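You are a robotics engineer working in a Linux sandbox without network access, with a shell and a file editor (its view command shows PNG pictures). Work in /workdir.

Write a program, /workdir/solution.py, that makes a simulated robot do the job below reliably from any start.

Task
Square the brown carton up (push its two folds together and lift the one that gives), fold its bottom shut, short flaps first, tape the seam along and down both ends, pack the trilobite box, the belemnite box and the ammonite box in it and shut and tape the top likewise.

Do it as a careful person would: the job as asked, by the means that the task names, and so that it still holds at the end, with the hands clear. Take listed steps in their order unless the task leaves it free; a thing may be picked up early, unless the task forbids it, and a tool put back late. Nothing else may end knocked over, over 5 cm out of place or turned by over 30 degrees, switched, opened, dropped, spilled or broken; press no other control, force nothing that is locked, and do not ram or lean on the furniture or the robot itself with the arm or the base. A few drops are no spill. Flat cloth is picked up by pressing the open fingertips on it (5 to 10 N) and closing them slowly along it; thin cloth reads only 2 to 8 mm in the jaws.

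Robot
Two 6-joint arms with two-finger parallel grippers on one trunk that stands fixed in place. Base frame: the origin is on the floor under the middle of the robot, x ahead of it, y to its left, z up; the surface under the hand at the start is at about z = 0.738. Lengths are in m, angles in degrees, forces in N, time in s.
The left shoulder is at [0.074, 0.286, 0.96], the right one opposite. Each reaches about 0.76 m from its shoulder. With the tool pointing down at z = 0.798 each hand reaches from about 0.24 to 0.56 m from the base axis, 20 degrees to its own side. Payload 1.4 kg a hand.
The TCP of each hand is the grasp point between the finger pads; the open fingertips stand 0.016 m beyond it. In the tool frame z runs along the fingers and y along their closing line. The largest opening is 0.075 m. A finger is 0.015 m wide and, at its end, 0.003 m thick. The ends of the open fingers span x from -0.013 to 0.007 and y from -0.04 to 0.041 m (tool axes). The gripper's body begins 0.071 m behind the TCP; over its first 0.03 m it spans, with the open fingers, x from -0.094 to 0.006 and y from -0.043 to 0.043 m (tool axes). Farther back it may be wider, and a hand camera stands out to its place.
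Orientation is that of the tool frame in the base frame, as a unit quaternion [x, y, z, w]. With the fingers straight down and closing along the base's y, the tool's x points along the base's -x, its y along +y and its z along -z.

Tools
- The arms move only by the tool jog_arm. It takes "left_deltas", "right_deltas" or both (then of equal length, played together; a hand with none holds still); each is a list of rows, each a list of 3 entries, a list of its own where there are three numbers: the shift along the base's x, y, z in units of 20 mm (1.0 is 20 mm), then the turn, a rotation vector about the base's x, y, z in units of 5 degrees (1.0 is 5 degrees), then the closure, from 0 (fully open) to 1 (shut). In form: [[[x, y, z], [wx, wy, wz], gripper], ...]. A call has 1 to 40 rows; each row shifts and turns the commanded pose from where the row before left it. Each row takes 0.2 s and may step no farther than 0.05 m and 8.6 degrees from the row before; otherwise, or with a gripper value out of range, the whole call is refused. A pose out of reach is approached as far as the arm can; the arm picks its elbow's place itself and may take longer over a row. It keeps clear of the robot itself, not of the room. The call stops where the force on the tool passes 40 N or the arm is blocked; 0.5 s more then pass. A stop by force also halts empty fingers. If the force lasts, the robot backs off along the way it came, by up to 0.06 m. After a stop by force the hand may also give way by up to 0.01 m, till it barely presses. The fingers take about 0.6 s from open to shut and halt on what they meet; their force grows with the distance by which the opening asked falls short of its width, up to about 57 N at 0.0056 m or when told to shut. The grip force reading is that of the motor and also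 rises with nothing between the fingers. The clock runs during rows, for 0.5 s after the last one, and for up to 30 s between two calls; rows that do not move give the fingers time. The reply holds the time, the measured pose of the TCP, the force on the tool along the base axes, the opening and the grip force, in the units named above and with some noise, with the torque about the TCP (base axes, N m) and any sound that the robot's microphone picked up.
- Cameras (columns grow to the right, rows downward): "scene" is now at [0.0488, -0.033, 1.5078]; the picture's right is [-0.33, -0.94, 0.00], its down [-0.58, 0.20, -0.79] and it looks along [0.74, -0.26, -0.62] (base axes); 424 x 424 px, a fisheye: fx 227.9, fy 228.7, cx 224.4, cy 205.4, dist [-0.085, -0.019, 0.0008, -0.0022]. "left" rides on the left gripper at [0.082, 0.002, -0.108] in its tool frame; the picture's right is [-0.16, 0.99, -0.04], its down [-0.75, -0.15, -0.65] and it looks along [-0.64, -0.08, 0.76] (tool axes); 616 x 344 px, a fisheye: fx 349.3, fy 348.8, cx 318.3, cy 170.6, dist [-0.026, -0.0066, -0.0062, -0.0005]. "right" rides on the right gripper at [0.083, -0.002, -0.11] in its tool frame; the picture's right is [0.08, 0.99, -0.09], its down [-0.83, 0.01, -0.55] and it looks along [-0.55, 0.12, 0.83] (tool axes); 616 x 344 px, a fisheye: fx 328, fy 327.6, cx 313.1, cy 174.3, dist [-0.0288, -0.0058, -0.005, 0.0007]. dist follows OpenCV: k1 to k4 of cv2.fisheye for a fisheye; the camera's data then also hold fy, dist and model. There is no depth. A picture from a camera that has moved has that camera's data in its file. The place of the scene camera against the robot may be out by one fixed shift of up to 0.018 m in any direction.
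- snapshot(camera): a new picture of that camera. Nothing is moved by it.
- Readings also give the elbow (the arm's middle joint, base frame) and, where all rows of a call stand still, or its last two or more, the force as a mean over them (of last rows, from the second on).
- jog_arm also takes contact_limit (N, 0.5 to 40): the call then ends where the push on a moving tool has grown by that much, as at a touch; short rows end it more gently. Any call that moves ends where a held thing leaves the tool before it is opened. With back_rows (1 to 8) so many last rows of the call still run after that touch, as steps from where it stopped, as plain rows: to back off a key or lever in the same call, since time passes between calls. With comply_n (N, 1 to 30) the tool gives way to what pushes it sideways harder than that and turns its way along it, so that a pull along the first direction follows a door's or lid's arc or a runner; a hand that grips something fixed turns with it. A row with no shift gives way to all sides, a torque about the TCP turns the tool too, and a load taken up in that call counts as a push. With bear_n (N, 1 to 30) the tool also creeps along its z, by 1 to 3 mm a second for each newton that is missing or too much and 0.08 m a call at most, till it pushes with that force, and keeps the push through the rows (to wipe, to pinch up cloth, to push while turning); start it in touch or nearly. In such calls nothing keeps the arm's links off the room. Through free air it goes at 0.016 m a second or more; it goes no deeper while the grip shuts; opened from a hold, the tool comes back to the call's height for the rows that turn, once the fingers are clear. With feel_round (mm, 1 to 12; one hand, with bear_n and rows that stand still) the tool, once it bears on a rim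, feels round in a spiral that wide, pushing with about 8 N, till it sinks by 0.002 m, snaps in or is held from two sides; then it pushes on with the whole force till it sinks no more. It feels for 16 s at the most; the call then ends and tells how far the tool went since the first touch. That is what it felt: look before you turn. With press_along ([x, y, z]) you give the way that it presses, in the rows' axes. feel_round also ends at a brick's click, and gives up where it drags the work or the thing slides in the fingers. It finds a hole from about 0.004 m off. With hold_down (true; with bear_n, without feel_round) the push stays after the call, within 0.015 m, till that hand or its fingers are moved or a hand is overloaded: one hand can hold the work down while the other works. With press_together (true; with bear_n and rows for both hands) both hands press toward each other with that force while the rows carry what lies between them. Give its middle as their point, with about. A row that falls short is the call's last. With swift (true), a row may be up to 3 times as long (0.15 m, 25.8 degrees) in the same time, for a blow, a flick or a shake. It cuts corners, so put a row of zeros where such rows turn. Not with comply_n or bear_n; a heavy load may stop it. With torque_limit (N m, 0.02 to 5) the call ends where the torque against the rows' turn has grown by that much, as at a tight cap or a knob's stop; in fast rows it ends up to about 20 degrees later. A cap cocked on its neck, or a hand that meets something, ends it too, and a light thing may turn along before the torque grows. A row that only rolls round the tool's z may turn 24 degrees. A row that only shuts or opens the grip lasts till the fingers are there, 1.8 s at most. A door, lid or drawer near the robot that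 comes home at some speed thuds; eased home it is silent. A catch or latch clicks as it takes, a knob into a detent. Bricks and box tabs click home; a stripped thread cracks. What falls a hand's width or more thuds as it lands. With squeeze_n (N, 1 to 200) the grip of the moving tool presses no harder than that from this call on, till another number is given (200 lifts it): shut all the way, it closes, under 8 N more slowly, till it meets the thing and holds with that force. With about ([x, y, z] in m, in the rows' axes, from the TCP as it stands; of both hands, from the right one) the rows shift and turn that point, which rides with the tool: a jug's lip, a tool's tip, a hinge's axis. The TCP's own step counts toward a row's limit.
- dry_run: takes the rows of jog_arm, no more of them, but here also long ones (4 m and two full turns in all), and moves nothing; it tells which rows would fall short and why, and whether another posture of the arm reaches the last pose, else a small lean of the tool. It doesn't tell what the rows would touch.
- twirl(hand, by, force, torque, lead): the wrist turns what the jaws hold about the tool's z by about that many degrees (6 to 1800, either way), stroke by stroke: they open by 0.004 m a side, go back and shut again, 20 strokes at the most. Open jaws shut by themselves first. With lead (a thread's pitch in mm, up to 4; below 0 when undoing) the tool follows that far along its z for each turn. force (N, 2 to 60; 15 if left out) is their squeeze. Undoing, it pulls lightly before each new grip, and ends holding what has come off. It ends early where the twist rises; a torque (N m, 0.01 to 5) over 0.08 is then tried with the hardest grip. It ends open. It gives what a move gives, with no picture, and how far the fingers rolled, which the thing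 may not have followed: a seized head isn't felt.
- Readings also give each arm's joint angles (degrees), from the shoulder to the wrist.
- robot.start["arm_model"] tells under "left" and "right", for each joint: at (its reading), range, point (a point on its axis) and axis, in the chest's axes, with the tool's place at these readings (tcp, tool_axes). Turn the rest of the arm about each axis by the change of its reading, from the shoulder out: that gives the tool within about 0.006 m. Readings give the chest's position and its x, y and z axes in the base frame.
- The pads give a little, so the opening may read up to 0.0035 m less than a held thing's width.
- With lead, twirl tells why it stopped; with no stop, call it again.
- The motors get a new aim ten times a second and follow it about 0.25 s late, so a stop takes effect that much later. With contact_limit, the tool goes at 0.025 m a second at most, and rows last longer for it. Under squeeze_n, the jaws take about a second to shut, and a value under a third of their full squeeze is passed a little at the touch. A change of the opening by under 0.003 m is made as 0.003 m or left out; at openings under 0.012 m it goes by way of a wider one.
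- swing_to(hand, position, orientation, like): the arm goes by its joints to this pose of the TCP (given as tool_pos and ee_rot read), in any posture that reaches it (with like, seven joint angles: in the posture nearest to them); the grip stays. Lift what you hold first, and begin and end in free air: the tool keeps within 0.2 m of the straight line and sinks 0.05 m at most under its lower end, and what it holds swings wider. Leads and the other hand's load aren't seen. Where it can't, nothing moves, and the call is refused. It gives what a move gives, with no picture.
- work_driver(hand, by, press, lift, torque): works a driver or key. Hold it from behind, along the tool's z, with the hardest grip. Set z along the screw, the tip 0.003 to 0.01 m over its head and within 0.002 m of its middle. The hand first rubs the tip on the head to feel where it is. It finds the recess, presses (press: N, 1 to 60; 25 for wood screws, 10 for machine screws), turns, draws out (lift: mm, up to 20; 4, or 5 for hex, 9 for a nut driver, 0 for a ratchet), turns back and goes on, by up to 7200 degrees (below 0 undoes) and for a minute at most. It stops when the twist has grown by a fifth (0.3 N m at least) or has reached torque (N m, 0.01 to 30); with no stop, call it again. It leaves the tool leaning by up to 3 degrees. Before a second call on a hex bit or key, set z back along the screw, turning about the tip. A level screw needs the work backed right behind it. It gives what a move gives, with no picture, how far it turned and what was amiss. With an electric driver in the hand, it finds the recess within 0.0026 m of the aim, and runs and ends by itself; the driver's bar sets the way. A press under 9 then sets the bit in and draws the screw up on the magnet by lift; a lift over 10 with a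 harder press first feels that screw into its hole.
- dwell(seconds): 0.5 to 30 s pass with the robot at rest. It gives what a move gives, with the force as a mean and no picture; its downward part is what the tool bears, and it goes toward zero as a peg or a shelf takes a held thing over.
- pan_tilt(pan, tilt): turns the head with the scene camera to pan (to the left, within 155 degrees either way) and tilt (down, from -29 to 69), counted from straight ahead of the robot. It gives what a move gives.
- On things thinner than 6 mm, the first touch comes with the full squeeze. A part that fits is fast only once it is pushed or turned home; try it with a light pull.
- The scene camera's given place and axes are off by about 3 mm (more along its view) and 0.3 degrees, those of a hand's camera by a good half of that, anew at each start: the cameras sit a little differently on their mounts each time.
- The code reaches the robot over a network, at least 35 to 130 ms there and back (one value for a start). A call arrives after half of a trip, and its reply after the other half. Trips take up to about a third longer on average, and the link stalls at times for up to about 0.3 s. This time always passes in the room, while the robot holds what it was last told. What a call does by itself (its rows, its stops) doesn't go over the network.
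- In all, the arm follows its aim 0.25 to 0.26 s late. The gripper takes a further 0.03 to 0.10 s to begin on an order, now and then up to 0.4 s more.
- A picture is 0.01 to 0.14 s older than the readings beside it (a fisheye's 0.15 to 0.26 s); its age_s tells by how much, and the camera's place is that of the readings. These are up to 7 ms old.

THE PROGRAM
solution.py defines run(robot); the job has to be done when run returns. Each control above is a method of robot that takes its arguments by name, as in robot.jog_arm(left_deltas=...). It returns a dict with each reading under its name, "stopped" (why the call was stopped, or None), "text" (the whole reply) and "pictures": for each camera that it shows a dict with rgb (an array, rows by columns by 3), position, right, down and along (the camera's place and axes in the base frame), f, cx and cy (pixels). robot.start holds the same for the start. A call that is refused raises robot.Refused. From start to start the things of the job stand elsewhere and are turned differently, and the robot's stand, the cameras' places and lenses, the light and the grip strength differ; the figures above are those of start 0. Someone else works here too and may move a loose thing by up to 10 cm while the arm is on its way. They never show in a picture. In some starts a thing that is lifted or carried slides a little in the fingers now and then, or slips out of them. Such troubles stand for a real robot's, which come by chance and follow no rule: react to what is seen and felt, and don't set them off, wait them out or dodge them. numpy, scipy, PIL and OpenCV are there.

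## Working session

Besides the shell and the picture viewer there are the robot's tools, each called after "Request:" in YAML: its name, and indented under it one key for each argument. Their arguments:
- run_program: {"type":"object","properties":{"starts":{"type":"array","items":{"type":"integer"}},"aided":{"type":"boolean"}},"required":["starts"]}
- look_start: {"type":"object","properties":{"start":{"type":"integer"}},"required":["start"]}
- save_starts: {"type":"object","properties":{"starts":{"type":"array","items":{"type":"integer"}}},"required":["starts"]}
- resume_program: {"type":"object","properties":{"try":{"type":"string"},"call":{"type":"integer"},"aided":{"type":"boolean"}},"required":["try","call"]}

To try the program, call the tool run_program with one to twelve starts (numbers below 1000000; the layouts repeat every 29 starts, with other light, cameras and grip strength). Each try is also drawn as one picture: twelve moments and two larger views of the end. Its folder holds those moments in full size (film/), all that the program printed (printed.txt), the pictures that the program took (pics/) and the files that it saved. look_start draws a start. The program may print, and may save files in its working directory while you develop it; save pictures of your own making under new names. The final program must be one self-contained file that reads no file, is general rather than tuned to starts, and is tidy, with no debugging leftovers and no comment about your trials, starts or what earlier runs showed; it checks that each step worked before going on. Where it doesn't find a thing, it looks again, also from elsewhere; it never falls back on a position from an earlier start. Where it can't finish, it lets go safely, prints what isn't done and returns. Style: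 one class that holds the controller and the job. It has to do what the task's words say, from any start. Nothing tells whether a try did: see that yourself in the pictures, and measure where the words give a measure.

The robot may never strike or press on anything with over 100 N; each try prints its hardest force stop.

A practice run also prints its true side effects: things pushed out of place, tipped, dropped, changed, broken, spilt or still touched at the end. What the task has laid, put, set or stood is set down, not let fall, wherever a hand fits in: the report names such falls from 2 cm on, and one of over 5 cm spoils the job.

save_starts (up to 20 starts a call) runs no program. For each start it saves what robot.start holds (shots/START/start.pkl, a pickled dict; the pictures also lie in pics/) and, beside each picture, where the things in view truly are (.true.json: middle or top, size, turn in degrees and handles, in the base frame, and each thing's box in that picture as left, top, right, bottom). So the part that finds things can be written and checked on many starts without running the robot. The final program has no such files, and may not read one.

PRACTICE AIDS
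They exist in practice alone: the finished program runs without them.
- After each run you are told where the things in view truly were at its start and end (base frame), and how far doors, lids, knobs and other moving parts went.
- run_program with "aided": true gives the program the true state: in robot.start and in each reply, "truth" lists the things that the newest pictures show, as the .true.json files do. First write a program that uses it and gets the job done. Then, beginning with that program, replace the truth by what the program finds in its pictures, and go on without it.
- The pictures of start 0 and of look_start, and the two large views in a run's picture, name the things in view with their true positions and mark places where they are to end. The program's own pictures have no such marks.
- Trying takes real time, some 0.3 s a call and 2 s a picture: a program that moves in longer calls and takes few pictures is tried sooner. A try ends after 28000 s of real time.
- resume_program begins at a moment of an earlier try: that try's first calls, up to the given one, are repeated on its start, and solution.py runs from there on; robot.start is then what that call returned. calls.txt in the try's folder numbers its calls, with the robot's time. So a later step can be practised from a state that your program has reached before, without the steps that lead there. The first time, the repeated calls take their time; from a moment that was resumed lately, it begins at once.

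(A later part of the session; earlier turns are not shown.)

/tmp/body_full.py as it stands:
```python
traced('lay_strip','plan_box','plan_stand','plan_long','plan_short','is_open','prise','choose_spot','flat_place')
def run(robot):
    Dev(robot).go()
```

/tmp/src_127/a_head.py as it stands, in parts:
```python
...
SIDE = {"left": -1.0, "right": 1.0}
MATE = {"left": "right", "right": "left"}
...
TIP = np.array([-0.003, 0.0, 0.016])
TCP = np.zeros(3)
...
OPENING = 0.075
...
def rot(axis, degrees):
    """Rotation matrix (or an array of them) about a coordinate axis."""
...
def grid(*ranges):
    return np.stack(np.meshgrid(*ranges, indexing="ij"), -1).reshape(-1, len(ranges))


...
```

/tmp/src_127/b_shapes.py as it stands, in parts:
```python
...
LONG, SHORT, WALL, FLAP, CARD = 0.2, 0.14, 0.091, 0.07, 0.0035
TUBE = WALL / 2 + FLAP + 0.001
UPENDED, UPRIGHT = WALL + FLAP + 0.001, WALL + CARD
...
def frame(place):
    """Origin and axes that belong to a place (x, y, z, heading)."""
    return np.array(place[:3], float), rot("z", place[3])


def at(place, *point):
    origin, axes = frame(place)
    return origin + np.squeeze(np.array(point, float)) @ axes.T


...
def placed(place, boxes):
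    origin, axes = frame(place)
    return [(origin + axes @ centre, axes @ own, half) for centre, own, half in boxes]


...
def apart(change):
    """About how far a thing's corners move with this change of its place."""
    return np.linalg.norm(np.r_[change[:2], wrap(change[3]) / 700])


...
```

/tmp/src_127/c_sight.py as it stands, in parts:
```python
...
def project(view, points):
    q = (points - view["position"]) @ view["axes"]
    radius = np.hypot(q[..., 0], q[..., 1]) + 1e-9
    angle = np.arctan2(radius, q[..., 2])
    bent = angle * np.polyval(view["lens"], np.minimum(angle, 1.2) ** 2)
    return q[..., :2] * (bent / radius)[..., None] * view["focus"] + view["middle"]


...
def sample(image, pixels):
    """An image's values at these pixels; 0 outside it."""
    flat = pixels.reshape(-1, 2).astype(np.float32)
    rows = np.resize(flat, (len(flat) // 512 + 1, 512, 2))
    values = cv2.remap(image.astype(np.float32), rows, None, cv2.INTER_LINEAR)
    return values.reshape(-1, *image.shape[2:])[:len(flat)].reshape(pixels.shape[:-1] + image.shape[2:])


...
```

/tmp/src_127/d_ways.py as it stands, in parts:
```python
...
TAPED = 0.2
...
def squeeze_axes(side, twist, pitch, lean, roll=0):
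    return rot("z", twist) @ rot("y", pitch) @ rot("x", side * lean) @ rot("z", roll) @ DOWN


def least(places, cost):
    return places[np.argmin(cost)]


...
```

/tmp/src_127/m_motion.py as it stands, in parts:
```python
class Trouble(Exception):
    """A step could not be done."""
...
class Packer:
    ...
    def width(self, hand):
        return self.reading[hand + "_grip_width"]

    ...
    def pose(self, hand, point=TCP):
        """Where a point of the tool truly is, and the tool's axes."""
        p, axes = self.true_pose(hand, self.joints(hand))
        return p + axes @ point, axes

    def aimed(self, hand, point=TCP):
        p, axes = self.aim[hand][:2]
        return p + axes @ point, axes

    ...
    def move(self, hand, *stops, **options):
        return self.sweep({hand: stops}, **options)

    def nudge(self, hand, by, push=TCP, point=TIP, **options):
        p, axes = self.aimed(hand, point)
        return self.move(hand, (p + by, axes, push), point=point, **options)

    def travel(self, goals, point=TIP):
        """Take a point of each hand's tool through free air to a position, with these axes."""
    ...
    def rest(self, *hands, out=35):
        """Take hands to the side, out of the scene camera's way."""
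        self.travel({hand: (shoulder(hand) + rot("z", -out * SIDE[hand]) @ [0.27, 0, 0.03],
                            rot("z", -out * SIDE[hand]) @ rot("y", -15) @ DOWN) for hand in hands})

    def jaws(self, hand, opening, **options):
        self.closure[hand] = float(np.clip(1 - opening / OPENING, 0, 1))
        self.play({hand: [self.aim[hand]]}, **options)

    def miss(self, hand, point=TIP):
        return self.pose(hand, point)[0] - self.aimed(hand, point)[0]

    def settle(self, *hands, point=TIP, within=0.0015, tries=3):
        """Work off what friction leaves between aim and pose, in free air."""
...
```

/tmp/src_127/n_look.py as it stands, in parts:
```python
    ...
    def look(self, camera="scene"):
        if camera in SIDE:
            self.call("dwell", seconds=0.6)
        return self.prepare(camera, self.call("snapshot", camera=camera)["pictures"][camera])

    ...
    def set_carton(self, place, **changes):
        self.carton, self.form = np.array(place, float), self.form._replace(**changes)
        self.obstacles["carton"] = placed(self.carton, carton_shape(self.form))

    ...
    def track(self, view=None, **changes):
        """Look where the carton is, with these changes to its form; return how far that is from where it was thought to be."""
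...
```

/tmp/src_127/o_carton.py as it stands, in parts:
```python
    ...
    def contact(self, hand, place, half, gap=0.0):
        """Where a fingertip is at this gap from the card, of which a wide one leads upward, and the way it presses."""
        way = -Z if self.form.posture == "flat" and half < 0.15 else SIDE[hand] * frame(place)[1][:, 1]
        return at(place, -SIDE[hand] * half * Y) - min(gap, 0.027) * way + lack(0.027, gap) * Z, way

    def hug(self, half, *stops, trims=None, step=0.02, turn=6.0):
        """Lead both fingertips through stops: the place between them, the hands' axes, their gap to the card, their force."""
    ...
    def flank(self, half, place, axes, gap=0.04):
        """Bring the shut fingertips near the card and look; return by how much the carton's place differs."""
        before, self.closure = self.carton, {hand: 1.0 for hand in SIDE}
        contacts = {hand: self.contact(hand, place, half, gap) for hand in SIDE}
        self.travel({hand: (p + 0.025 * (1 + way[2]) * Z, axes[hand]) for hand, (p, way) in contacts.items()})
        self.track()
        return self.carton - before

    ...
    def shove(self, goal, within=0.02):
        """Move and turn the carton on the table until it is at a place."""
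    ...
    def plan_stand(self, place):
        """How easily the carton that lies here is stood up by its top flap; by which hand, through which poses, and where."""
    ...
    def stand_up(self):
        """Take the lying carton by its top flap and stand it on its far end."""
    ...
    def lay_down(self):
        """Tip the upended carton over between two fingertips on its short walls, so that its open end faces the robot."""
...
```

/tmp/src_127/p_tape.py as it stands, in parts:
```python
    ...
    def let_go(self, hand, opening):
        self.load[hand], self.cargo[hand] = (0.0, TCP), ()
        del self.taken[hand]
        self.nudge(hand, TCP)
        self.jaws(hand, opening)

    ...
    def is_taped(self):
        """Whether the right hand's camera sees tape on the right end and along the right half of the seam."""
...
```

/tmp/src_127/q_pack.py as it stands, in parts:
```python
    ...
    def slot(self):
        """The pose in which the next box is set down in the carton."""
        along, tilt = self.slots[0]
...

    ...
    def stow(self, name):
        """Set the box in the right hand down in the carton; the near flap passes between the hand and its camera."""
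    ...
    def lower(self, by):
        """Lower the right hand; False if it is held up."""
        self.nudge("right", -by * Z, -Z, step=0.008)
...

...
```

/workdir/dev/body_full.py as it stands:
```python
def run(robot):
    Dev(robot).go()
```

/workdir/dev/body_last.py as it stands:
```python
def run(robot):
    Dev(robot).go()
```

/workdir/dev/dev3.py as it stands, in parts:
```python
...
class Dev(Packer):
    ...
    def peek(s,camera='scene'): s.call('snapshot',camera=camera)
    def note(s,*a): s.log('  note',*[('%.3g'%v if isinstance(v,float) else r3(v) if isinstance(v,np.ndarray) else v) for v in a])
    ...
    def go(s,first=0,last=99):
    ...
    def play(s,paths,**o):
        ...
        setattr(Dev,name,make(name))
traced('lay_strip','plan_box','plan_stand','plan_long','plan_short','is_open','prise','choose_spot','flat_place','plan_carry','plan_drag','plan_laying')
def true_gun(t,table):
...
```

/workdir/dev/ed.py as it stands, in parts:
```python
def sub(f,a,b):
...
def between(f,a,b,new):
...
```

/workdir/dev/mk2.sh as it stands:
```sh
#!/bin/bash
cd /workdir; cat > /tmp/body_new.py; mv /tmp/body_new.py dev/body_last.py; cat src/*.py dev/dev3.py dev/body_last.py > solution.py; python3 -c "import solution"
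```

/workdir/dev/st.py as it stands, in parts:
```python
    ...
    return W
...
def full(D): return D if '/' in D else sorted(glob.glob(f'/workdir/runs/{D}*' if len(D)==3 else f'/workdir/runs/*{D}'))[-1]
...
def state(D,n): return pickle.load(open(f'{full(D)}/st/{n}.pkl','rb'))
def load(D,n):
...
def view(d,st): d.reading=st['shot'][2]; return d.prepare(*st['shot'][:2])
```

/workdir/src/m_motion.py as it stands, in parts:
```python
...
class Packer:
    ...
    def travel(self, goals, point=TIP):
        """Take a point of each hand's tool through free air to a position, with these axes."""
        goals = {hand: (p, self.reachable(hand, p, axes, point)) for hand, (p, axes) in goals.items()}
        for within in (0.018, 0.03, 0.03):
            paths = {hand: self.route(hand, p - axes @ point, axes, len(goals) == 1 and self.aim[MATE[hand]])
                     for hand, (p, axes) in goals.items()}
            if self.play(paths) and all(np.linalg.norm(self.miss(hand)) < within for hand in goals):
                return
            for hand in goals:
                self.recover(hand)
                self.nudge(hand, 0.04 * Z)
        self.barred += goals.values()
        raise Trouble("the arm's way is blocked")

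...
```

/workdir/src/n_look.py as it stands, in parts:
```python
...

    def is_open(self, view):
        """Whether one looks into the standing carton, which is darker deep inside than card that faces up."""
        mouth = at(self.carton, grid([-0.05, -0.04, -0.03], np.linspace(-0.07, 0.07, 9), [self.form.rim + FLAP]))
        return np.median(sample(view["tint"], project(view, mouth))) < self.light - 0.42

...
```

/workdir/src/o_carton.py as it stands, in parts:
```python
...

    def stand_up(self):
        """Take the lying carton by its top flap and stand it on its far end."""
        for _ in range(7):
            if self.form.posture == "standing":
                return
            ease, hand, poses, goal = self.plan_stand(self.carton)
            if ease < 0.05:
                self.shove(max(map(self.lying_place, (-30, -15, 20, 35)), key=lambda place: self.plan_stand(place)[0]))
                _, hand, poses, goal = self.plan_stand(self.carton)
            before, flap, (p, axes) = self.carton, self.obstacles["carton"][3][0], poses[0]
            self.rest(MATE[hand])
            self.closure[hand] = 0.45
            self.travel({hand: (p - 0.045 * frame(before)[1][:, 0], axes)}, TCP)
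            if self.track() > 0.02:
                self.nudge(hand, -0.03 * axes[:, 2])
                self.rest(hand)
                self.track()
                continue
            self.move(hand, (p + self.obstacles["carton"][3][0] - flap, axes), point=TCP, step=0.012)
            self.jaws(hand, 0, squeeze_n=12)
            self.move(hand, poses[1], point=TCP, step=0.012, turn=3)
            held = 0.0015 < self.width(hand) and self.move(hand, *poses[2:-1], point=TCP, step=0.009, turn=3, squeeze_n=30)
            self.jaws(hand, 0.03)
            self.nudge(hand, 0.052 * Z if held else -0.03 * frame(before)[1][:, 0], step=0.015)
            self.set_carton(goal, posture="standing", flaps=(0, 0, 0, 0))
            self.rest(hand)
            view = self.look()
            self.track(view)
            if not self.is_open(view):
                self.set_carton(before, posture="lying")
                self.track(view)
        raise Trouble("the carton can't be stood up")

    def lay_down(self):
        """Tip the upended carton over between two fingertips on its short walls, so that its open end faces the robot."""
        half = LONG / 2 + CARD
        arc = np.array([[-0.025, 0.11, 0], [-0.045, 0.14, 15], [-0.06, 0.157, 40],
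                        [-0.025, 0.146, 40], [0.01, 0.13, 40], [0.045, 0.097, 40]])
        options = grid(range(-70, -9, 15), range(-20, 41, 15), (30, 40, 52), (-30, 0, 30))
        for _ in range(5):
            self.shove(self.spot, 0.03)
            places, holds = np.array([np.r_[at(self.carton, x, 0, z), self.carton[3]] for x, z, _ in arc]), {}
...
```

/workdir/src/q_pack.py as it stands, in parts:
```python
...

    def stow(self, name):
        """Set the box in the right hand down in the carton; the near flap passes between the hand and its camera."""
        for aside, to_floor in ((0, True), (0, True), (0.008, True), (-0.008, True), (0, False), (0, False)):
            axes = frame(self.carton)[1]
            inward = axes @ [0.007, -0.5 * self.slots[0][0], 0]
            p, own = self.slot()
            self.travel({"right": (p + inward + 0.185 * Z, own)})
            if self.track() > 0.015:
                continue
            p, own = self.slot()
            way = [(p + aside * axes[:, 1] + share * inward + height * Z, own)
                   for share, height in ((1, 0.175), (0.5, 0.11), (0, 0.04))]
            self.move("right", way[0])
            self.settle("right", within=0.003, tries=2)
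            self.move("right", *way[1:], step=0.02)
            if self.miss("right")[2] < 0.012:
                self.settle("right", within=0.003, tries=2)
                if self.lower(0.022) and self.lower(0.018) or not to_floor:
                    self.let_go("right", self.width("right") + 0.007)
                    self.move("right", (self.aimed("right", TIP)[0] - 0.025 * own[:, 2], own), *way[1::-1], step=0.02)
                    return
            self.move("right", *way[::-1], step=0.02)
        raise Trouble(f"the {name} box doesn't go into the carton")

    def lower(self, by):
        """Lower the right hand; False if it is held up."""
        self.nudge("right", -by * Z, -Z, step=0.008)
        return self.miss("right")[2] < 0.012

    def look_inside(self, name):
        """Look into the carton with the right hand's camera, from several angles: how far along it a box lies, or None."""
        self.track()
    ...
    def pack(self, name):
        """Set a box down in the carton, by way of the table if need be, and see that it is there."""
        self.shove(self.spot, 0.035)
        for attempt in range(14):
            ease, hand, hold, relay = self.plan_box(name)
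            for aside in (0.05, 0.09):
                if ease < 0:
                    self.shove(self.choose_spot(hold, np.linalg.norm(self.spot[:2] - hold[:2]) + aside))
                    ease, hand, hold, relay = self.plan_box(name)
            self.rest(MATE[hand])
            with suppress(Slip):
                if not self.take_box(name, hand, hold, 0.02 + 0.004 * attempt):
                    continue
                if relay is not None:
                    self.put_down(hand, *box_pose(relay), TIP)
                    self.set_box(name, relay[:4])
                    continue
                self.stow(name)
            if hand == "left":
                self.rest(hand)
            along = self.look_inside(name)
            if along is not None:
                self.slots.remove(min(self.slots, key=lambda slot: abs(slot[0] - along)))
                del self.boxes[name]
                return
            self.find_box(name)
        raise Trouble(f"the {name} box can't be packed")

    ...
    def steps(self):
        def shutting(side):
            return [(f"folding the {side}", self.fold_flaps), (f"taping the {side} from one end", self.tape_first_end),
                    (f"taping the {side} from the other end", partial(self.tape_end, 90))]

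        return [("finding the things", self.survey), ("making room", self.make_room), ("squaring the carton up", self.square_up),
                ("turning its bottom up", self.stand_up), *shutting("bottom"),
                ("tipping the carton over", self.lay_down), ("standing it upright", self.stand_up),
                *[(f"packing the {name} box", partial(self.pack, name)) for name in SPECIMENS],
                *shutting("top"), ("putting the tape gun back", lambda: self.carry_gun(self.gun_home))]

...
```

```bash
cd /workdir; cat dev/ed.py; grep -n "stripe\|TAPED" src/*.py; cat > /tmp/v.py <<'E'
from st import *
np.set_printoptions(linewidth=200,precision=2,suppress=True)
R=[(r['D'],r['n']) for r in pickle.load(open('/tmp/open.pkl','rb')) if np.median(r['top'][4:9:2,6:35])-r['light']>-.5 and r['step']!='3']
R+=[(full('127_start500044'),n) for n in (336,338,341,355,404)]
out=[]
for D,n in R:
    st=state(D,n); d=load(D,n); v=view(d,st)
    d.track(v,posture='lying',rim=UPRIGHT)
    z=np.array([.02,.03,.06,.07,.08,.11,.12])
    t=sample(cv2.blur(v['tint'],(2,2)),project(v,at(d.carton,grid([-.081],np.linspace(-.07,.07,9),z)))).reshape(9,-1,3)
    w=np.median(t[...,0]-t[...,2],0); b=np.median(t[...,1],0)-d.light
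    out.append((w[2:5].mean()-max(w[:2].mean(),w[5:].mean()),D[14:],n,w,b))
out.sort(key=lambda o:o[0])
for o in out[-18:]: print('%.2f'%o[0],*o[1:])
E
dev/py /tmp/v.py
```

```text
def sub(f,a,b):
    f=find(f); s=open(f).read(); assert a in s,(f,a); open(f,'w').write(s.replace(a,b))
def between(f,a,b,new):
    f=find(f); s=open(f).read(); i=s.index(a); j=s.index(b,i+1) if b else len(s); open(f,'w').write(s[:i]+new+s[j:])
def find(f):
    import glob; return f if '/' in f else glob.glob(f'/workdir/src/{f}*')[0]
def add(f,new): open(find(f),'a').write(new)
src/d_ways.py:6:TAPED = 0.2
src/n_look.py:312:    def stripe(self, view, line):
src/o_carton.py:378:            stripe = self.stripe(view, grid([0], np.linspace(-0.08, 0.08, 9), [UPENDED + CARD]))
src/o_carton.py:379:            if (stripe > 0.5 * TAPED).sum() < 5 or not self.is_taped():
src/p_tape.py:481:        stripes = [self.stripe(view, line + aside * X) for aside in (0, -0.008, 0.008)]
src/p_tape.py:482:        self.note(max(stripes, key=lambda stripe: (stripe > TAPED).sum()))
src/p_tape.py:483:        return any((stripe < TAPED).sum() < 2 and len(stripe) > 0.7 * len(line) for stripe in stripes)
0.02 107_start2910 244 [0.56 0.55 0.55 0.61 0.57 0.51 0.51] [-0.97 -0.99 -1.07 -1.05 -0.63  0.05  0.04]
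0.02 094_start2038 233 [0.58 0.58 0.72 0.62 0.46 0.46 0.46] [-1.2  -1.25 -1.27 -0.81 -0.15  0.13  0.12]
0.02 111_start2926 237 [0.57 0.55 0.57 0.6  0.56 0.55 0.55] [-0.5  -0.5  -0.55 -0.47 -0.16  0.17  0.16]
0.02 101_start2057 232 [0.66 0.66 0.76 0.73 0.55 0.57 0.57] [-1.13 -1.16 -1.32 -0.97 -0.21  0.09  0.08]
0.02 107_start2903 260 [0.47 0.46 0.48 0.5  0.5  0.44 0.45] [-0.37 -0.39 -0.47 -0.45 -0.23  0.26  0.25]
0.03 127_start500047 258 [0.45 0.44 0.51 0.49 0.42 0.38 0.38] [-0.82 -0.83 -0.92 -0.64 -0.25  0.22  0.22]
0.03 127_start500039 243 [0.56 0.56 0.6  0.63 0.53 0.53 0.53] [-1.24 -1.24 -1.4  -1.27 -0.77 -0.36 -0.38]
0.03 127_start500038 244 [0.61 0.6  0.72 0.7  0.48 0.51 0.52] [-1.02 -1.04 -1.16 -0.83 -0.12  0.13  0.12]
0.03 078_start2050 242 [0.64 0.64 0.75 0.72 0.56 0.6  0.6 ] [-0.59 -0.59 -0.73 -0.46  0.02  0.18  0.17]
0.04 091_start2042 288 [0.54 0.53 0.51 0.59 0.59 0.49 0.5 ] [-0.87 -0.89 -1.01 -1.   -0.69  0.05  0.04]
0.04 093_start2030 380 [0.52 0.53 0.61 0.62 0.46 0.46 0.46] [-0.91 -0.91 -1.   -0.79 -0.23  0.12  0.11]
0.04 107_start2908 249 [0.6  0.6  0.69 0.71 0.52 0.54 0.54] [-1.09 -1.07 -1.21 -0.87 -0.2   0.06  0.06]
0.04 093_start2051 224 [0.57 0.57 0.61 0.65 0.56 0.53 0.53] [-0.97 -0.98 -1.12 -1.05 -0.62 -0.12 -0.12]
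0.04 111_start2924 240 [0.62 0.63 0.69 0.74 0.56 0.54 0.54] [-1.13 -1.13 -1.25 -1.06 -0.42  0.04  0.03]
0.04 078_start2050 232 [0.65 0.63 0.71 0.73 0.59 0.59 0.59] [-0.53 -0.54 -0.66 -0.45 -0.04  0.23  0.22]
0.05 107_start2904 258 [0.65 0.64 0.67 0.73 0.7  0.6  0.6 ] [-0.8  -0.82 -0.89 -0.84 -0.51  0.06  0.06]
0.06 123_start500030 294 [0.6  0.59 0.73 0.71 0.51 0.54 0.54] [-1.2  -1.21 -1.33 -0.98 -0.34 -0.12 -0.12]
0.08 111_start2928 231 [0.64 0.63 0.84 0.83 0.5  0.51 0.52] [-1.12 -1.12 -1.27 -0.93 -0.14  0.19  0.18]
```

```bash
cd /workdir; sed -i 's/\[-.081\]/[-.116]/; s/out\[-18:\]/out[-14:]/' /tmp/v.py; dev/py /tmp/v.py; cat src/d_ways.py; sed -n 470,513p src/p_tape.py
```

```text
0.01 107_start2902 293 [0.67 0.68 0.71 0.72 0.7  0.68 0.73] [-0.56 -0.6  -0.7  -0.73 -0.76 -0.83 -0.82]
0.01 122_start500018 253 [0.59 0.59 0.6  0.6  0.6  0.59 0.59] [-0.54 -0.53 -0.53 -0.53 -0.53 -0.63 -0.63]
0.01 106_start2921 241 [0.53 0.54 0.56 0.55 0.55 0.53 0.55] [-0.59 -0.57 -0.61 -0.61 -0.65 -0.71 -0.77]
0.32 127_start500044 336 [0.77 0.91 1.25 1.17 1.04 0.65 0.64] [-0.9  -0.91 -0.82 -0.78 -0.65 -0.47 -0.48]
0.39 127_start500044 338 [0.76 0.89 1.32 1.26 1.09 0.67 0.66] [-0.97 -0.98 -0.86 -0.8  -0.69 -0.51 -0.51]
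0.53 081_start2048 265 [0.9  1.09 1.67 1.57 1.35 0.87 0.91] [-0.53 -0.55 -0.57 -0.58 -0.54 -0.41 -0.43]
0.54 127_start500044 341 [0.73 0.85 1.38 1.38 1.22 0.71 0.69] [-0.95 -0.97 -1.03 -1.01 -0.96 -0.76 -0.78]
0.56 127_start500044 355 [0.72 0.81 1.36 1.37 1.24 0.69 0.67] [-0.85 -0.86 -0.91 -0.88 -0.85 -0.64 -0.65]
0.57 127_start500044 404 [0.71 0.81 1.38 1.37 1.23 0.67 0.67] [-0.83 -0.85 -0.92 -0.9  -0.84 -0.63 -0.62]
0.67 081_start2048 275 [0.83 0.93 1.6  1.62 1.43 0.81 0.81] [-0.31 -0.31 -0.41 -0.41 -0.38 -0.24 -0.25]
0.69 081_start2048 295 [0.68 0.81 1.52 1.49 1.28 0.67 0.66] [0.13 0.13 0.01 0.01 0.06 0.22 0.21]
0.70 081_start2048 285 [0.7  0.84 1.54 1.55 1.32 0.69 0.7 ] [-0.09 -0.08 -0.17 -0.17 -0.14  0.03  0.01]
0.90 081_start2048 305 [0.81 0.9  1.8  1.81 1.65 0.81 0.81] [-0.5  -0.49 -0.62 -0.61 -0.59 -0.41 -0.42]
1.08 081_start2048 315 [0.9  0.97 1.95 2.09 2.01 0.94 0.94] [-0.91 -0.89 -1.01 -0.99 -0.98 -0.77 -0.76]
# Ways to hold and to press. The best place for the work, which both hands reach well (x, y, heading):
IDEAL = np.array([0.45, -0.2, 0, 10])
# Where the right hand reaches the gun however it is turned.
HANDY = np.array([0.37, -0.57])
# From this difference in tint on, the seam counts as taped.
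TAPED = 0.2
# Where two fingertips squeeze the carton, by its posture or the height of its rim: half its size along x and y, height, force.
HUGS = {"flat": (0.095, 0.14, 0.011, 4), "lying": (0, LONG / 2 + CARD, 0.03, 3.5),
        UPENDED: (SHORT / 2 + CARD, LONG / 2 + CARD, 0.088, 3.5), UPRIGHT: (SHORT / 2 + CARD, LONG / 2 + CARD, 0.07, 6)}
# A squeezing hand's twist, pitch, lean and roll, and the share of the carton's turn that it leaves out.
SQUEEZES = np.vstack([grid(range(-45, 46, 15), [0], (27, 38, 50, 62), range(0, 360, 45), (0, 0.5)),
                      grid(range(-30, 31, 30), (-45, -25, 25), (27, 42), range(0, 360, 90), (0, 0.5))])
# A grip on the gun is the TCP in the gun's frame, the hand's lean lengthways, its tilt sideways and its roll.
TAPING = np.array([-0.047, HANDLE[1], -0.002, -24, 0, 180])
CARRYING = np.array([[-0.062, HANDLE[1], -0.005, lean, 0, roll] for roll, leans in ((0, (-12, -24, -36)), (180, (-24, -8, 8, 24)))
                     for lean in leans])
# A lying gun that can't be carried is dragged by its handle or from behind its roller.
DRAGGING = np.vstack([grid((-0.075, -0.125), [HANDLE[1]], [0.005], (-56, -40, -24, -8), range(-48, 49, 12), [0]),
                      grid((-0.075, -0.125), [HANDLE[1]], [0.005], (-24, -8, 8, 20, 32), range(-48, 49, 12), [180]),
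                      grid([0.125], [-0.042], [0.018], (-8, 8, 24, 36), (-12, 0, 12), (15, 195))])
# The tool's axes in the gun's frame and the roller in the tool's frame; the gun sags a little in the taping grip.
TAPING_AXES = rot("y", TAPING[3]) @ DOWN @ rot("z", TAPING[5])
NOSE = (ROLLER + [-0.009, 0.003, -0.005] - TAPING[:3]) @ TAPING_AXES
# The way of a hand that raises the end of the gun's handle till it is in line with the fingers: along it, above it, lean.
HOIST = np.array([[-0.105, -0.004, -30], [-0.095, 0.05, -32], [-0.068, 0.1, -35], [-0.03, 0.147, -40], [-0.008, 0.167, -45]])
# The point on the sloping backs of the shut fingers that presses on a flap's edge, and the corner where they end.
BACK, CORNER = np.array([[-0.025, 0, 0.001], [-0.012, 0, 0.016]])
# A hold on a box is the box's place, the hand's tilt sideways, its lean lengthways and how far from the middle it grips.
HOLDS = grid([0], [0], [0], (0, 180), (-24, -12, 0, 12, 24), (-53, -41, -29, -17, -5, 7, 19, 31, 43), (-0.016, 0))
STRAIGHT = (HOLDS[:, 4] == 0) & (HOLDS[:, 5] == -5) & (HOLDS[:, 6] < 0)
# The boxes go into the carton in a row: how far along it, and with which tilt.
SLOTS = (-0.055, -20), (0.055, 20), (0, 0)


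def box_pose(hold, above=0.0):
    turn = rot("z", hold[..., 3]) @ rot("x", hold[..., 4])
    return hold[..., :3] + turn[..., 0] * hold[..., 6:] - 0.015 * turn[..., 2] + above * Z, turn @ rot("y", hold[..., 5]) @ DOWN


def squeeze_axes(side, twist, pitch, lean, roll=0):
    return rot("z", twist) @ rot("y", pitch) @ rot("x", side * lean) @ rot("z", roll) @ DOWN


def least(places, cost):
    return places[np.argmin(cost)]


def lack(value, wanted):
    return np.maximum(wanted - value, 0)


        self.peek("right")
        self.put_gun(self.parking, TAPING)
        return ripped

    def is_taped(self):
        """Whether the right hand's camera sees tape on the right end and along the right half of the seam."""
        rim, self.closure["right"] = self.form.rim, 0.0
        self.travel({"right": (at(self.carton, 0.012, -0.18, rim + 0.08), squeeze_axes(1, self.carton[3], -10, 17, 90))})
        line = np.vstack([grid([0], [-LONG / 2 - CARD], rim - np.arange(0.003, 0.036, 0.008)),
                          grid([0], np.arange(-0.1, -0.01, 0.008), [rim + CARD])])
        view = self.look("right")
        stripes = [self.stripe(view, line + aside * X) for aside in (0, -0.008, 0.008)]
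        self.note(max(stripes, key=lambda stripe: (stripe > TAPED).sum()))
        return any((stripe < TAPED).sum() < 2 and len(stripe) > 0.7 * len(line) for stripe in stripes)

    def release_flaps(self):
        self.nudge("left", TCP)
        self.nudge("left", 0.07 * Z)

    def tape_end(self, rest):
        """Lay a strip until it is seen to lie there, and let go of the flaps. Without that strip they rest at this angle."""
        ripped = 0
        for _ in range(8):
            if not self.aim["left"][2].any():
                self.set_flaps(near=rest, far=rest)
                self.shove(self.spot)
                self.rest("right")
                self.hold_flaps()
            held = self.carton
            with suppress(Slip):
                if "gun" in self.obstacles and self.face == 1 and apart(self.gun - self.parking) < 0.06 and self.take_gun(TAPING):
                    ripped += self.lay_strip()
                    if ripped == 3 or self.is_taped():
                        return self.release_flaps()
                    continue
            self.carry_gun(self.parking)
            if apart(self.carton - held) > 0.02 or np.linalg.norm(self.miss("left")) > 0.02:
                self.release_flaps()
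        raise Trouble("the tape doesn't stick")

    def tape_first_end(self):
        """Tape one end and half of the seam. The other end then counts as the right one, so that it is turned there."""
        self.tape_end(50)
        self.set_carton(self.carton - [0, 0, 0, 180])
```

```bash
cd /workdir; cat > /tmp/e.py <<'E'
from ed import *
between('n_','    def is_open(','    def stripe(','''    def tint_at(self, view, depths, heights):
        return np.median(sample(view["tint"], project(view, at(self.carton, grid(depths, np.linspace(-0.07, 0.07, 9), heights)))), 0)

    def is_open(self, view):
        """Whether one looks into the standing carton: deep inside it is darker than its far flap, its near wall and flat card."""
        top = [self.form.rim + FLAP]
        outside = self.tint_at(view, (0.03, 0.04, 0.05), top) + self.tint_at(view, [-SHORT / 2], (0.04, 0.08, 0.12)) + self.light
        return (self.tint_at(view, (-0.05, -0.04, -0.03), top) - outside / 3)[1] < -0.17

    def shows_bottom(self, view):
        """Whether tape, which is warmer in colour than card, runs across the near end of the lying carton."""
        middle, *sides = (self.tint_at(view, [-TUBE], (z - 0.005, z + 0.005)) @ [1, 0, -1] for z in (0.07, 0.025, 0.115))
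        return middle > max(sides) + 0.15

''')
sub('m_','''        for within in (0.018, 0.03, 0.03):
''','''        shutting = [hand for hand in goals if hand not in self.taken and self.width(hand) > (1.15 - self.closure[hand]) * OPENING]
        if shutting:
            self.play({hand: [self.aim[hand]] for hand in shutting})
        for within in (0.018, 0.03, 0.03):
''')
between('o_','    def lay_down(',None,'''    def tip(self, arc):
        """Tip the carton over between two fingertips on its short walls, which follow an arc."""
        self.shove(self.spot, 0.03)
        half, options = LONG / 2 + CARD, grid(range(-70, -9, 15), range(-20, 41, 15), (30, 40, 52), (-30, 0, 30))
        places, holds = np.array([np.r_[at(self.carton, x, 0, z), self.carton[3]] for x, z, _ in arc]), {}
        turns = rot("z", self.carton[3]) @ rot("y", arc[:, 2])
        for hand, side in SIDE.items():
            own = rot("y", options[:, 0]) @ squeeze_axes(side, side * options[:, 1], 0, *options[:, 2:].T)
            ease = np.min([self.ease(hand, self.contact(hand, place, half, 0.002)[0], turn @ own,
                                     carton=placed(place, [(TCP, np.eye(3), np.array([0.13, half, 0.11]))]))
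                           for place, turn in zip(places, turns)], 0)
            holds[hand] = least(own, np.abs(options - [-55, 20, 40, 0]).sum(1) / 400 - np.minimum(ease, 0.7))
            self.note(hand, ease.max())
        stances = [{hand: turn @ holds[hand] for hand in SIDE} for turn in turns]
        error = self.flank(half, places[0], stances[0])
        if apart(error) < 0.03:
            stops = list(zip(places + error, stances))
            self.hug(half, (*stops[0], 0.015, 0), (*stops[0], 0, 0), (*stops[0], 0, 9), step=0.01)
            self.hug(half, *[(*stop, 0, 9) for stop in stops[1:3]], step=0.009, turn=4)
            self.peek()
            self.hug(half, *[(*stop, 0, 9) for stop in stops[3:]], (*stops[-1], 0, 0), (*stops[-1], 0.025, 0), step=0.009)
            self.set_carton(np.r_[at(self.carton, arc[-1, 0], 0, 0), self.carton[3]], posture="lying", rim=UPRIGHT)

    def set_upright(self):
        """Look how the carton with the taped bottom stands or lies, and turn it until it stands open."""
        for _ in range(8):
            self.rest(*SIDE)
            view = self.look()
            self.track(view, posture="standing", rim=UPRIGHT, flaps=(0, 0, 0, 0))
            if self.is_open(view):
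                return
            self.track(view, rim=UPENDED, flaps=(90, 90, 90, 90))
            stripe = self.stripe(view, grid([0], np.linspace(-0.08, 0.08, 9), [UPENDED + CARD]))
            if (stripe > 0.5 * TAPED).sum() > 4 and self.is_taped():
                self.tip(AWAY)
                continue
            self.track(view, posture="lying", rim=UPRIGHT)
            if not self.shows_bottom(view):
                return self.stand_up()
            self.tip(TOWARD)
        raise Trouble("the carton can't be set upright")
''')
sub('d_','# A grip on the gun is','''# The arcs on which two fingertips tip the carton away from the robot or toward it: depth, height and the hands' pitch.
AWAY = np.c_[[-0.025, -0.045, -0.06, -0.025, 0.01, 0.045], [0.11, 0.14, 0.157, 0.146, 0.13, 0.097], [0, 15, 40, 40, 40, 40]]
TOWARD = np.c_[[-0.031, -0.005, 0.015, -0.02, -0.05, -0.08], [0.08, 0.11, 0.127, 0.116, 0.105, 0.085], [40, 25, 0, 0, 0, 0]]
# A grip on the gun is''')
sub('q_','''("tipping the carton over", self.lay_down), ("standing it upright", self.stand_up)''','''("tipping the carton over", partial(self.tip, AWAY)), ("standing it upright", self.set_upright)''')
sub('q_','''        self.shove(self.spot, 0.035)
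        for attempt''','''        self.set_upright()
        self.shove(self.spot, 0.035)
        for attempt''')
between('q_','    def stow(','    def lower(','''    def stow(self, name):
        """Set the box in the right hand down in the carton; the near flap passes between the hand and its camera."""
        tried = False
        for aside, to_floor in ((0, True), (0, True), (0.008, True), (-0.008, True), (0, False), (0, False)):
            axes = frame(self.carton)[1]
            inward = axes @ [0.007, -0.5 * self.slots[0][0], 0]
            p, own = self.slot()
            self.travel({"right": (p + inward + 0.185 * Z, own)})
            moved = self.track()
            if tried and moved > 0.04:
                break
            if moved > 0.015:
                continue
            (p, own), tried = self.slot(), True
            way = [(p + aside * axes[:, 1] + share * inward + height * Z, own)
                   for share, height in ((1, 0.175), (0.5, 0.11), (0, 0.04))]
            self.move("right", way[0])
            self.settle("right", within=0.003, tries=2)
            if not self.move("right", *way[1:], step=0.015):
                self.move("right", way[0])
                break
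            if self.miss("right")[2] < 0.012:
                self.settle("right", within=0.003, tries=2)
                if self.lower(0.022) and self.lower(0.018) or not to_floor:
                    self.let_go("right", self.width("right") + 0.007)
                    self.move("right", (self.aimed("right", TIP)[0] - 0.025 * own[:, 2], own), *way[1::-1], step=0.02)
                    return
            self.move("right", *way[::-1], step=0.02)
        raise Trouble(f"the {name} box doesn't go into the carton")

''')
sub('/workdir/dev/dev3.py',"'is_open',","'is_open','shows_bottom',")
E
dev/py /tmp/e.py; grep -n "def fold_flaps" -A32 src/p_tape.py; cat dev/re
```

```text
141:    def fold_flaps(self):
142-        """Fold the upper flaps in, the short ones first, hand over hand. In the end the left hand holds them shut."""
143-        if self.form.flaps[3] > 0:
144-            self.set_flaps(far=45)
145-        else:
146-            self.press_short("right")
147-            self.release_short("right", 60)
148-            self.press_short("left")
149-            self.shut_far()
150-        lean = self.crease_long("near")
151-        self.bend_long("near", lean, 6, 54, 66, 80)
152-        self.bend_long("near", lean, 0.5, 60, 38)
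153-        self.jaws("left", 0.02)
154-        self.move("left", self.long_pose("near", 38, lean, -0.03), step=0.015)
155-        self.set_carton(self.carton, skew=0.0)
156-        self.hold_flaps()
157-        if self.aim["right"][2].any():
158-            self.nudge("right", TCP)
159-            self.nudge("right", 0.06 * Z + 0.02 * self.outward("right"))
160-
161-    # ------------------------------------------------------------------ the tape gun
162-
163-    def pick_up(self, hand, name, widths, weight, centre, balls, squeeze):
164-        """Shut the fingers on a thing and take its weight; False if their opening doesn't fit it."""
165-        opening, (p, axes) = self.width(hand), self.aimed(hand)
166-        if self.miss(hand)[2] < 0.015:
167-            self.settle(hand, tries=2)
168-            self.jaws(hand, 0, squeeze_n=squeeze)
169-        if not widths[0] < self.width(hand) < widths[1]:
170-            self.jaws(hand, opening)
171-            self.nudge(hand, 0.08 * Z)
172-            return False
173-        self.load[hand], self.cargo[hand] = (weight, (centre - p) @ axes), np.c_[(balls[:, :3] - p) @ axes, balls[:, 3]]
#!/bin/bash
cd /workdir; cat src/*.py dev/dev3.py dev/body_last.py > solution.py; python3 -c "import solution"
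```

```bash
cd /workdir; cat > /tmp/e.py <<'E'
from ed import *
between('o_','    def stand_up(','    def tip(','''    def stand_up(self):
        """Take the lying carton by its top flap and stand it on its far end; False if it doesn't stand then."""
        ease, hand, poses, goal = self.plan_stand(self.carton)
        if ease < 0.05:
            self.shove(max(map(self.lying_place, (-30, -15, 20, 35)), key=lambda place: self.plan_stand(place)[0]))
            _, hand, poses, goal = self.plan_stand(self.carton)
        before, flap, (p, axes) = self.carton, self.obstacles["carton"][3][0], poses[0]
        self.rest(MATE[hand])
        self.closure[hand] = 0.45
        self.travel({hand: (p - 0.045 * frame(before)[1][:, 0], axes)}, TCP)
        if self.track() > 0.02:
            self.nudge(hand, -0.03 * axes[:, 2])
            self.rest(hand)
            self.track()
            return False
        self.move(hand, (p + self.obstacles["carton"][3][0] - flap, axes), point=TCP, step=0.012)
        self.jaws(hand, 0, squeeze_n=12)
        self.move(hand, poses[1], point=TCP, step=0.012, turn=3)
        held = 0.0015 < self.width(hand) and self.move(hand, *poses[2:-1], point=TCP, step=0.009, turn=3, squeeze_n=30)
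        self.jaws(hand, 0.03)
        self.nudge(hand, 0.052 * Z if held else -0.03 * frame(before)[1][:, 0], step=0.015)
        self.set_carton(goal, posture="standing", flaps=(0, 0, 0, 0))
        self.rest(hand)
        view = self.look()
        self.track(view)
        if self.is_open(view):
            return True
        self.set_carton(before, posture="lying")
        self.track(view)
        return False

    def upend(self):
        if self.form.posture == "lying" and not any(self.stand_up() for _ in range(7)):
            raise Trouble("the carton can't be stood up")

''')
sub('o_','''            if not self.shows_bottom(view):
                return self.stand_up()
            self.tip(TOWARD)
''','''            if self.shows_bottom(view):
                self.tip(TOWARD)
            elif self.stand_up():
                return
''')
sub('q_','("turning its bottom up", self.stand_up)','("turning its bottom up", self.upend)')
sub('q_','''            if not self.move("right", *way[1:], step=0.015):
                self.move("right", way[0])
                break
            if self.miss("right")[2] < 0.012:
''','''            self.move("right", *way[1:], step=0.015)
            short = self.pose("right", TIP)[0][2] - way[2][0][2]
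            if short < 0.012:
''')
sub('q_','''            self.move("right", *way[::-1], step=0.02)
        raise''','''            self.move("right", *way[1::-1], step=0.02)
            if short > 0.05:
                break
        raise''')
E
dev/py /tmp/e.py; awk 'length>130{print FILENAME": "FNR" "length}' src/*.py
dev/mk2.sh <<'E'
def run(robot):
    t=robot.start['t']
    if t>600: Dev(robot,'127_start500044',341).go(10,11)
    else: Dev(robot,'127_start500039',243).go(8,9)
E
```

```text
src/n_look.py: 308 133
```

Request:
resume_program:
  try: "127_start500044"
  call: 341

```text
start 500044: the program ran to its end; ended at 801 s after 99 calls; force stops 0; side effects: none; picture: runs/128_start500044/film.png
truly, at the start (base frame, m): trilobite box middle [0.536, 0.016, 0.755], turned -36.0 degrees; brown carton inside top [0.452, -0.162, 0.804], turned -105.0 degrees; belemnite box middle [0.363, 0.049, 0.755], turned 148.0 degrees; ammonite box middle [0.458, 0.051, 0.755], turned 79.0 degrees; brown carton front bottom flap middle [0.412, -0.151, 0.733], turned to 0.0 degrees (shut 90.0, open 0.0); brown carton left bottom flap middle [0.423, -0.123, 0.739], turned to 0.0 degrees (shut 90.0, open 0.0); brown carton back bottom flap middle [0.375, -0.286, 0.741], turned to 0.0 degrees (shut 90.0, open 0.0); loan board middle [0.451, 0.044, 0.736], turned -109.0 degrees; brown carton left wall middle [0.498, -0.143, 0.739], turned to 2.0 degrees (shut 90.0, open 0.0); brown carton back wall middle [0.453, -0.307, 0.741], turned to 178.0 degrees (shut 90.0, open 0.0); brown carton left top flap middle [0.573, -0.163, 0.739], turned to 0.0 degrees (shut 90.0, open 0.0); brown carton front top flap middle [0.569, -0.193, 0.733], turned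 to 0.0 degrees (shut 90.0, open 0.0); brown carton back top flap middle [0.532, -0.329, 0.741], turned to 0.0 degrees (shut 90.0, open 0.0)
truly, at the end (base frame, m): brown carton middle [0.381, -0.218, 0.778], turned 105.0 degrees; trilobite box middle [0.501, -0.263, 0.755], turned 15.0 degrees; ammonite box middle [0.438, -0.204, 0.751], turned 15.0 degrees; brown carton front top flap middle [0.38, -0.218, 0.86], turned to -0.8 degrees (shut 90.0, open 0.0); brown carton left top flap middle [0.476, -0.296, 0.856], turned to 1.4 degrees (shut 90.0, open 0.0); brown carton left wall middle [0.476, -0.297, 0.778], turned to 89.3 degrees (shut 90.0, open 0.0); red tape gun middle [0.471, -0.616, 0.76], turned 23.0 degrees; brown carton back top flap middle [0.519, -0.179, 0.86], turned to 0.7 degrees (shut 90.0, open 0.0); brown carton right top flap middle [0.424, -0.101, 0.856], turned to 1.2 degrees (shut 90.0, open 0.0); brown carton back wall middle [0.519, -0.179, 0.778], turned to 90.7 degrees (shut 90.0, open 0.0); brown carton back bottom flap middle [0.485, -0.188, 0.733], turned to 90.2 degrees (shut 90.0, open 0.0); brown carton right wall middle [0.424, -0.1, 0.778], turned to 89.3 degrees (shut 90.0, open 0.0)
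truly, parts that move: brown carton front bottom flap turns from 90 (shut) to 0 (open) degrees: 0 at the start, 0 to 90.4 on the way, 90.2 at the end; brown carton left bottom flap turns from 90 (shut) to 0 (open) degrees: 0 at the start, 0 to 113.3 on the way, 89.8 at the end; brown carton back bottom flap turns from 90 (shut) to 0 (open) degrees: 0 at the start, -6.5 to 90.4 on the way, 90.2 at the end; brown carton left wall turns from 90 (shut) to 0 (open) degrees: 2 at the start, 2 to 135 on the way, 89.3 at the end; brown carton back wall turns from 90 (shut) to 0 (open) degrees: 178 at the start, 45 to 178 on the way, 90.7 at the end; brown carton left top flap turns from 90 (shut) to 0 (open) degrees: 0 at the start, 0 to 5.4 on the way, 1.4 at the end; brown carton front top flap turns from 90 (shut) to 0 (open) degrees: 0 at the start, -3.5 to 2.2 on the way, -0.8 at the end; brown carton back top flap turns from 90 (shut) to 0 (open) degrees: 0 at the start, -5.6 to 5.4 on the way, 0.7 at the end
```

Request:
resume_program:
  try: "127_start500039"
  call: 243

```text
start 500039: the program ran to its end; ended at 578 s after 69 calls; force stops 0; side effects: none; picture: runs/129_start500039/film.png
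truly, at the start (base frame, m): brown carton middle [0.41, -0.29, 0.751], turned -88.0 degrees; trilobite box middle [0.61, -0.058, 0.775], turned -110.0 degrees; brown carton inside top [0.371, -0.291, 0.823], turned -88.0 degrees; belemnite box middle [0.546, 0.08, 0.775], turned 1.0 degrees; ammonite box middle [0.577, 0.014, 0.775], turned -153.0 degrees; brown carton left bottom flap middle [0.332, -0.263, 0.757], turned to 0.0 degrees (shut 90.0, open 0.0); brown carton front bottom flap middle [0.329, -0.293, 0.751], turned to 0.0 degrees (shut 90.0, open 0.0); brown carton left wall middle [0.409, -0.26, 0.757], turned to 2.0 degrees (shut 90.0, open 0.0); brown carton back bottom flap middle [0.334, -0.433, 0.76], turned to 0.0 degrees (shut 90.0, open 0.0); brown carton back wall middle [0.415, -0.43, 0.76], turned to 178.0 degrees (shut 90.0, open 0.0); brown carton left top flap middle [0.487, -0.257, 0.757], turned to 0.0 degrees (shut 90.0, open 0.0); brown carton front top flap middle [0.492, -0.287, 0.751], turned to 0.0 degrees (shut 90.0, open 0.0); brown carton back top flap middle [0.496, -0.427, 0.76], turned to 0.0 degrees (shut 90.0, open 0.0); red tape gun middle [0.441, -0.618, 0.778], turned 3.0 degrees
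truly, at the end (base frame, m): brown carton middle [0.38, -0.213, 0.797], turned 100.0 degrees; trilobite box middle [0.45, -0.266, 0.774], turned -168.0 degrees; brown carton inside top [0.451, -0.2, 0.757], turned 100.0 degrees; belemnite box middle [0.546, 0.08, 0.775], turned 1.0 degrees; ammonite box middle [0.577, 0.014, 0.775], turned -153.0 degrees; brown carton left top flap middle [0.469, -0.298, 0.874], turned to 0.0 degrees (shut 90.0, open 0.0); brown carton front top flap middle [0.381, -0.213, 0.878], turned to 0.7 degrees (shut 90.0, open 0.0); brown carton left wall middle [0.469, -0.298, 0.797], turned to 88.0 degrees (shut 90.0, open 0.0); red tape gun middle [0.371, -0.712, 0.778], turned 10.0 degrees; brown carton left bottom flap middle [0.461, -0.263, 0.755], turned to 89.9 degrees (shut 90.0, open 0.0); brown carton front bottom flap middle [0.415, -0.206, 0.751], turned to 90.3 degrees (shut 90.0, open 0.0); brown carton back top flap middle [0.52, -0.183, 0.878], turned to 1.3 degrees (shut 90.0, open 0.0); brown carton right top flap middle [0.432, -0.098, 0.874], turned to 0.2 degrees (shut 90.0, open 0.0); brown carton back wall middle [0.521, -0.182, 0.797], turned to 92.0 degrees (shut 90.0, open 0.0); brown carton back bottom flap middle [0.486, -0.189, 0.751], turned to 90.3 degrees (shut 90.0, open 0.0); brown carton right bottom flap middle [0.44, -0.132, 0.755], turned to 89.9 degrees (shut 90.0, open 0.0)
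truly, parts that move: brown carton left bottom flap turns from 90 (shut) to 0 (open) degrees: 0 at the start, 0 to 112.1 on the way, 89.9 at the end; brown carton front bottom flap turns from 90 (shut) to 0 (open) degrees: 0 at the start, 0 to 90.4 on the way, 90.3 at the end; brown carton left wall turns from 90 (shut) to 0 (open) degrees: 2 at the start, 2 to 135 on the way, 88 at the end; brown carton back bottom flap turns from 90 (shut) to 0 (open) degrees: 0 at the start, -11.5 to 90.4 on the way, 90.3 at the end; brown carton back wall turns from 90 (shut) to 0 (open) degrees: 178 at the start, 45 to 178 on the way, 92 at the end; brown carton left top flap turns from 90 (shut) to 0 (open) degrees: 0 at the start, 0 to 0 on the way, 0 at the end; brown carton front top flap turns from 90 (shut) to 0 (open) degrees: 0 at the start, -3.8 to 1.9 on the way, 0.7 at the end; brown carton back top flap turns from 90 (shut) to 0 (open) degrees: 0 at the start, -6.7 to 6.2 on the way, 1.3 at the end
```

```bash
cd /workdir; dev/sum 2; dev/lr 128_ 341 365
```

```text
128_start500044 L26 t801 [DONE] err  10is_openF=1 flanks=3 picks=3
    342:seen mv41 q0.98 
129_start500039 L21 t578 [DONE] err  8is_openF=1 8shows_bottomF=1 stands=1 picks=2
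    244:seen mv42 q0.93 
342 t643 travel<rest l [279,455,993] e[-2,1,3] | r [282,-457,991] e[1,-2,1] 
 seen [450,-212] 14 moved 6 q0.95 
! is_open False 
 seen [451,-212] 14 moved 1 q0.96 
 seen [491,-205] 15 moved 41 q0.98 
! shows_bottom True 
344 t648 travel<flank l [450,-79,797] e[-7,0,-2] | r [523,-330,798] e[-2,1,-1] 
 seen [491,-205] 15 moved 0 q0.98 
346 t651 hug l [462,-103,765] e[-1,2,3] F[1,-5,-2] | r [511,-305,751] e[-7,0,-10] F[-1,2,2] 
347 t654 hug l [430,-84,798] e[3,-3,3] | r [473,-338,791] e[1,1,-4] 
 seen [449,-212] 4 moved 9 q0.98 
 note left 1
 note right 1
349 t656 travel<flank l [407,-83,842] e[-1,2,-8] | r [424,-342,847] e[-2,3,-3] 
 seen [449,-212] 4 moved 1 q0.98 
351 t659 hug<tip l [408,-111,817] e[-2,-1,5] F[1,-11,0] | r [419,-316,808] e[-6,2,-4] F[0,9,1] 
352 t662 hug<tip l [462,-109,864] e[5,-1,6] F[1,-10,0] | r [459,-313,844] e[-11,2,-15] F[1,10,3] 
354 t667 hug<tip l [358,-87,812] e[-2,2,-4] | r [380,-349,815] e[2,-3,-1] 
355 t672 travel<rest l [282,459,992] e[1,4,2] | r [280,-455,992] e[-1,0,2] 
 seen [377,-216] -2 moved 12 q0.96 
! is_open True 
357 t676 travel<flank l [375,-84,839] e[-5,1,-1] | r [375,-346,840] e[2,0,1] 
 seen [377,-216] -1 moved 1 q0.95 
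359 t679 hug l [378,-107,804] e[-1,6,3] F[0,-9,-1] | r [372,-323,801] e[-2,-3,-1] F[1,7,-1] 
360 t682 hug l [430,-81,836] e[3,0,1] | r [473,-341,830] e[1,-3,-5] 
 seen [454,-211] 14 moved 7 q0.94 
! plan_box (0.65 right [366,47,776,-34,0,-5,0] None) 
362 t687 travel<rest l [280,456,992] e[-1,1,2] 
363 t691 travel<take_box r [342,56,824] e[-5,-4,-2] w75 
```

```bash
cd /workdir; cat > /tmp/e.py <<'E'
from ed import *
sub('n_','''        return np.median(sample(view["tint"], project(view, at(self.carton, grid(depths, np.linspace(-0.07, 0.07, 9), heights)))), 0)
''','''        points = at(self.carton, grid(depths, np.linspace(-0.07, 0.07, 9), heights))
        return np.median(sample(view["tint"], project(view, points)), 0)
''')
E
dev/py /tmp/e.py; dev/mk2.sh < dev/body_full.py; cat dev/final.sh
```

```text
#!/bin/bash
# the self-contained program, without the dev hooks
cd /workdir; cat src/*.py | python3 -c "
import sys,re
s=sys.stdin.read()
s=re.sub(r'    def (peek|note)\(.*\n        pass\n\n','',s)
s=re.sub(r' +self\.(peek|note)\(.*\n','',s)
open('solution.py','w').write(s)"; python3 -c "import solution"; grep -c "peek\|note(" solution.py; wc -l solution.py
```

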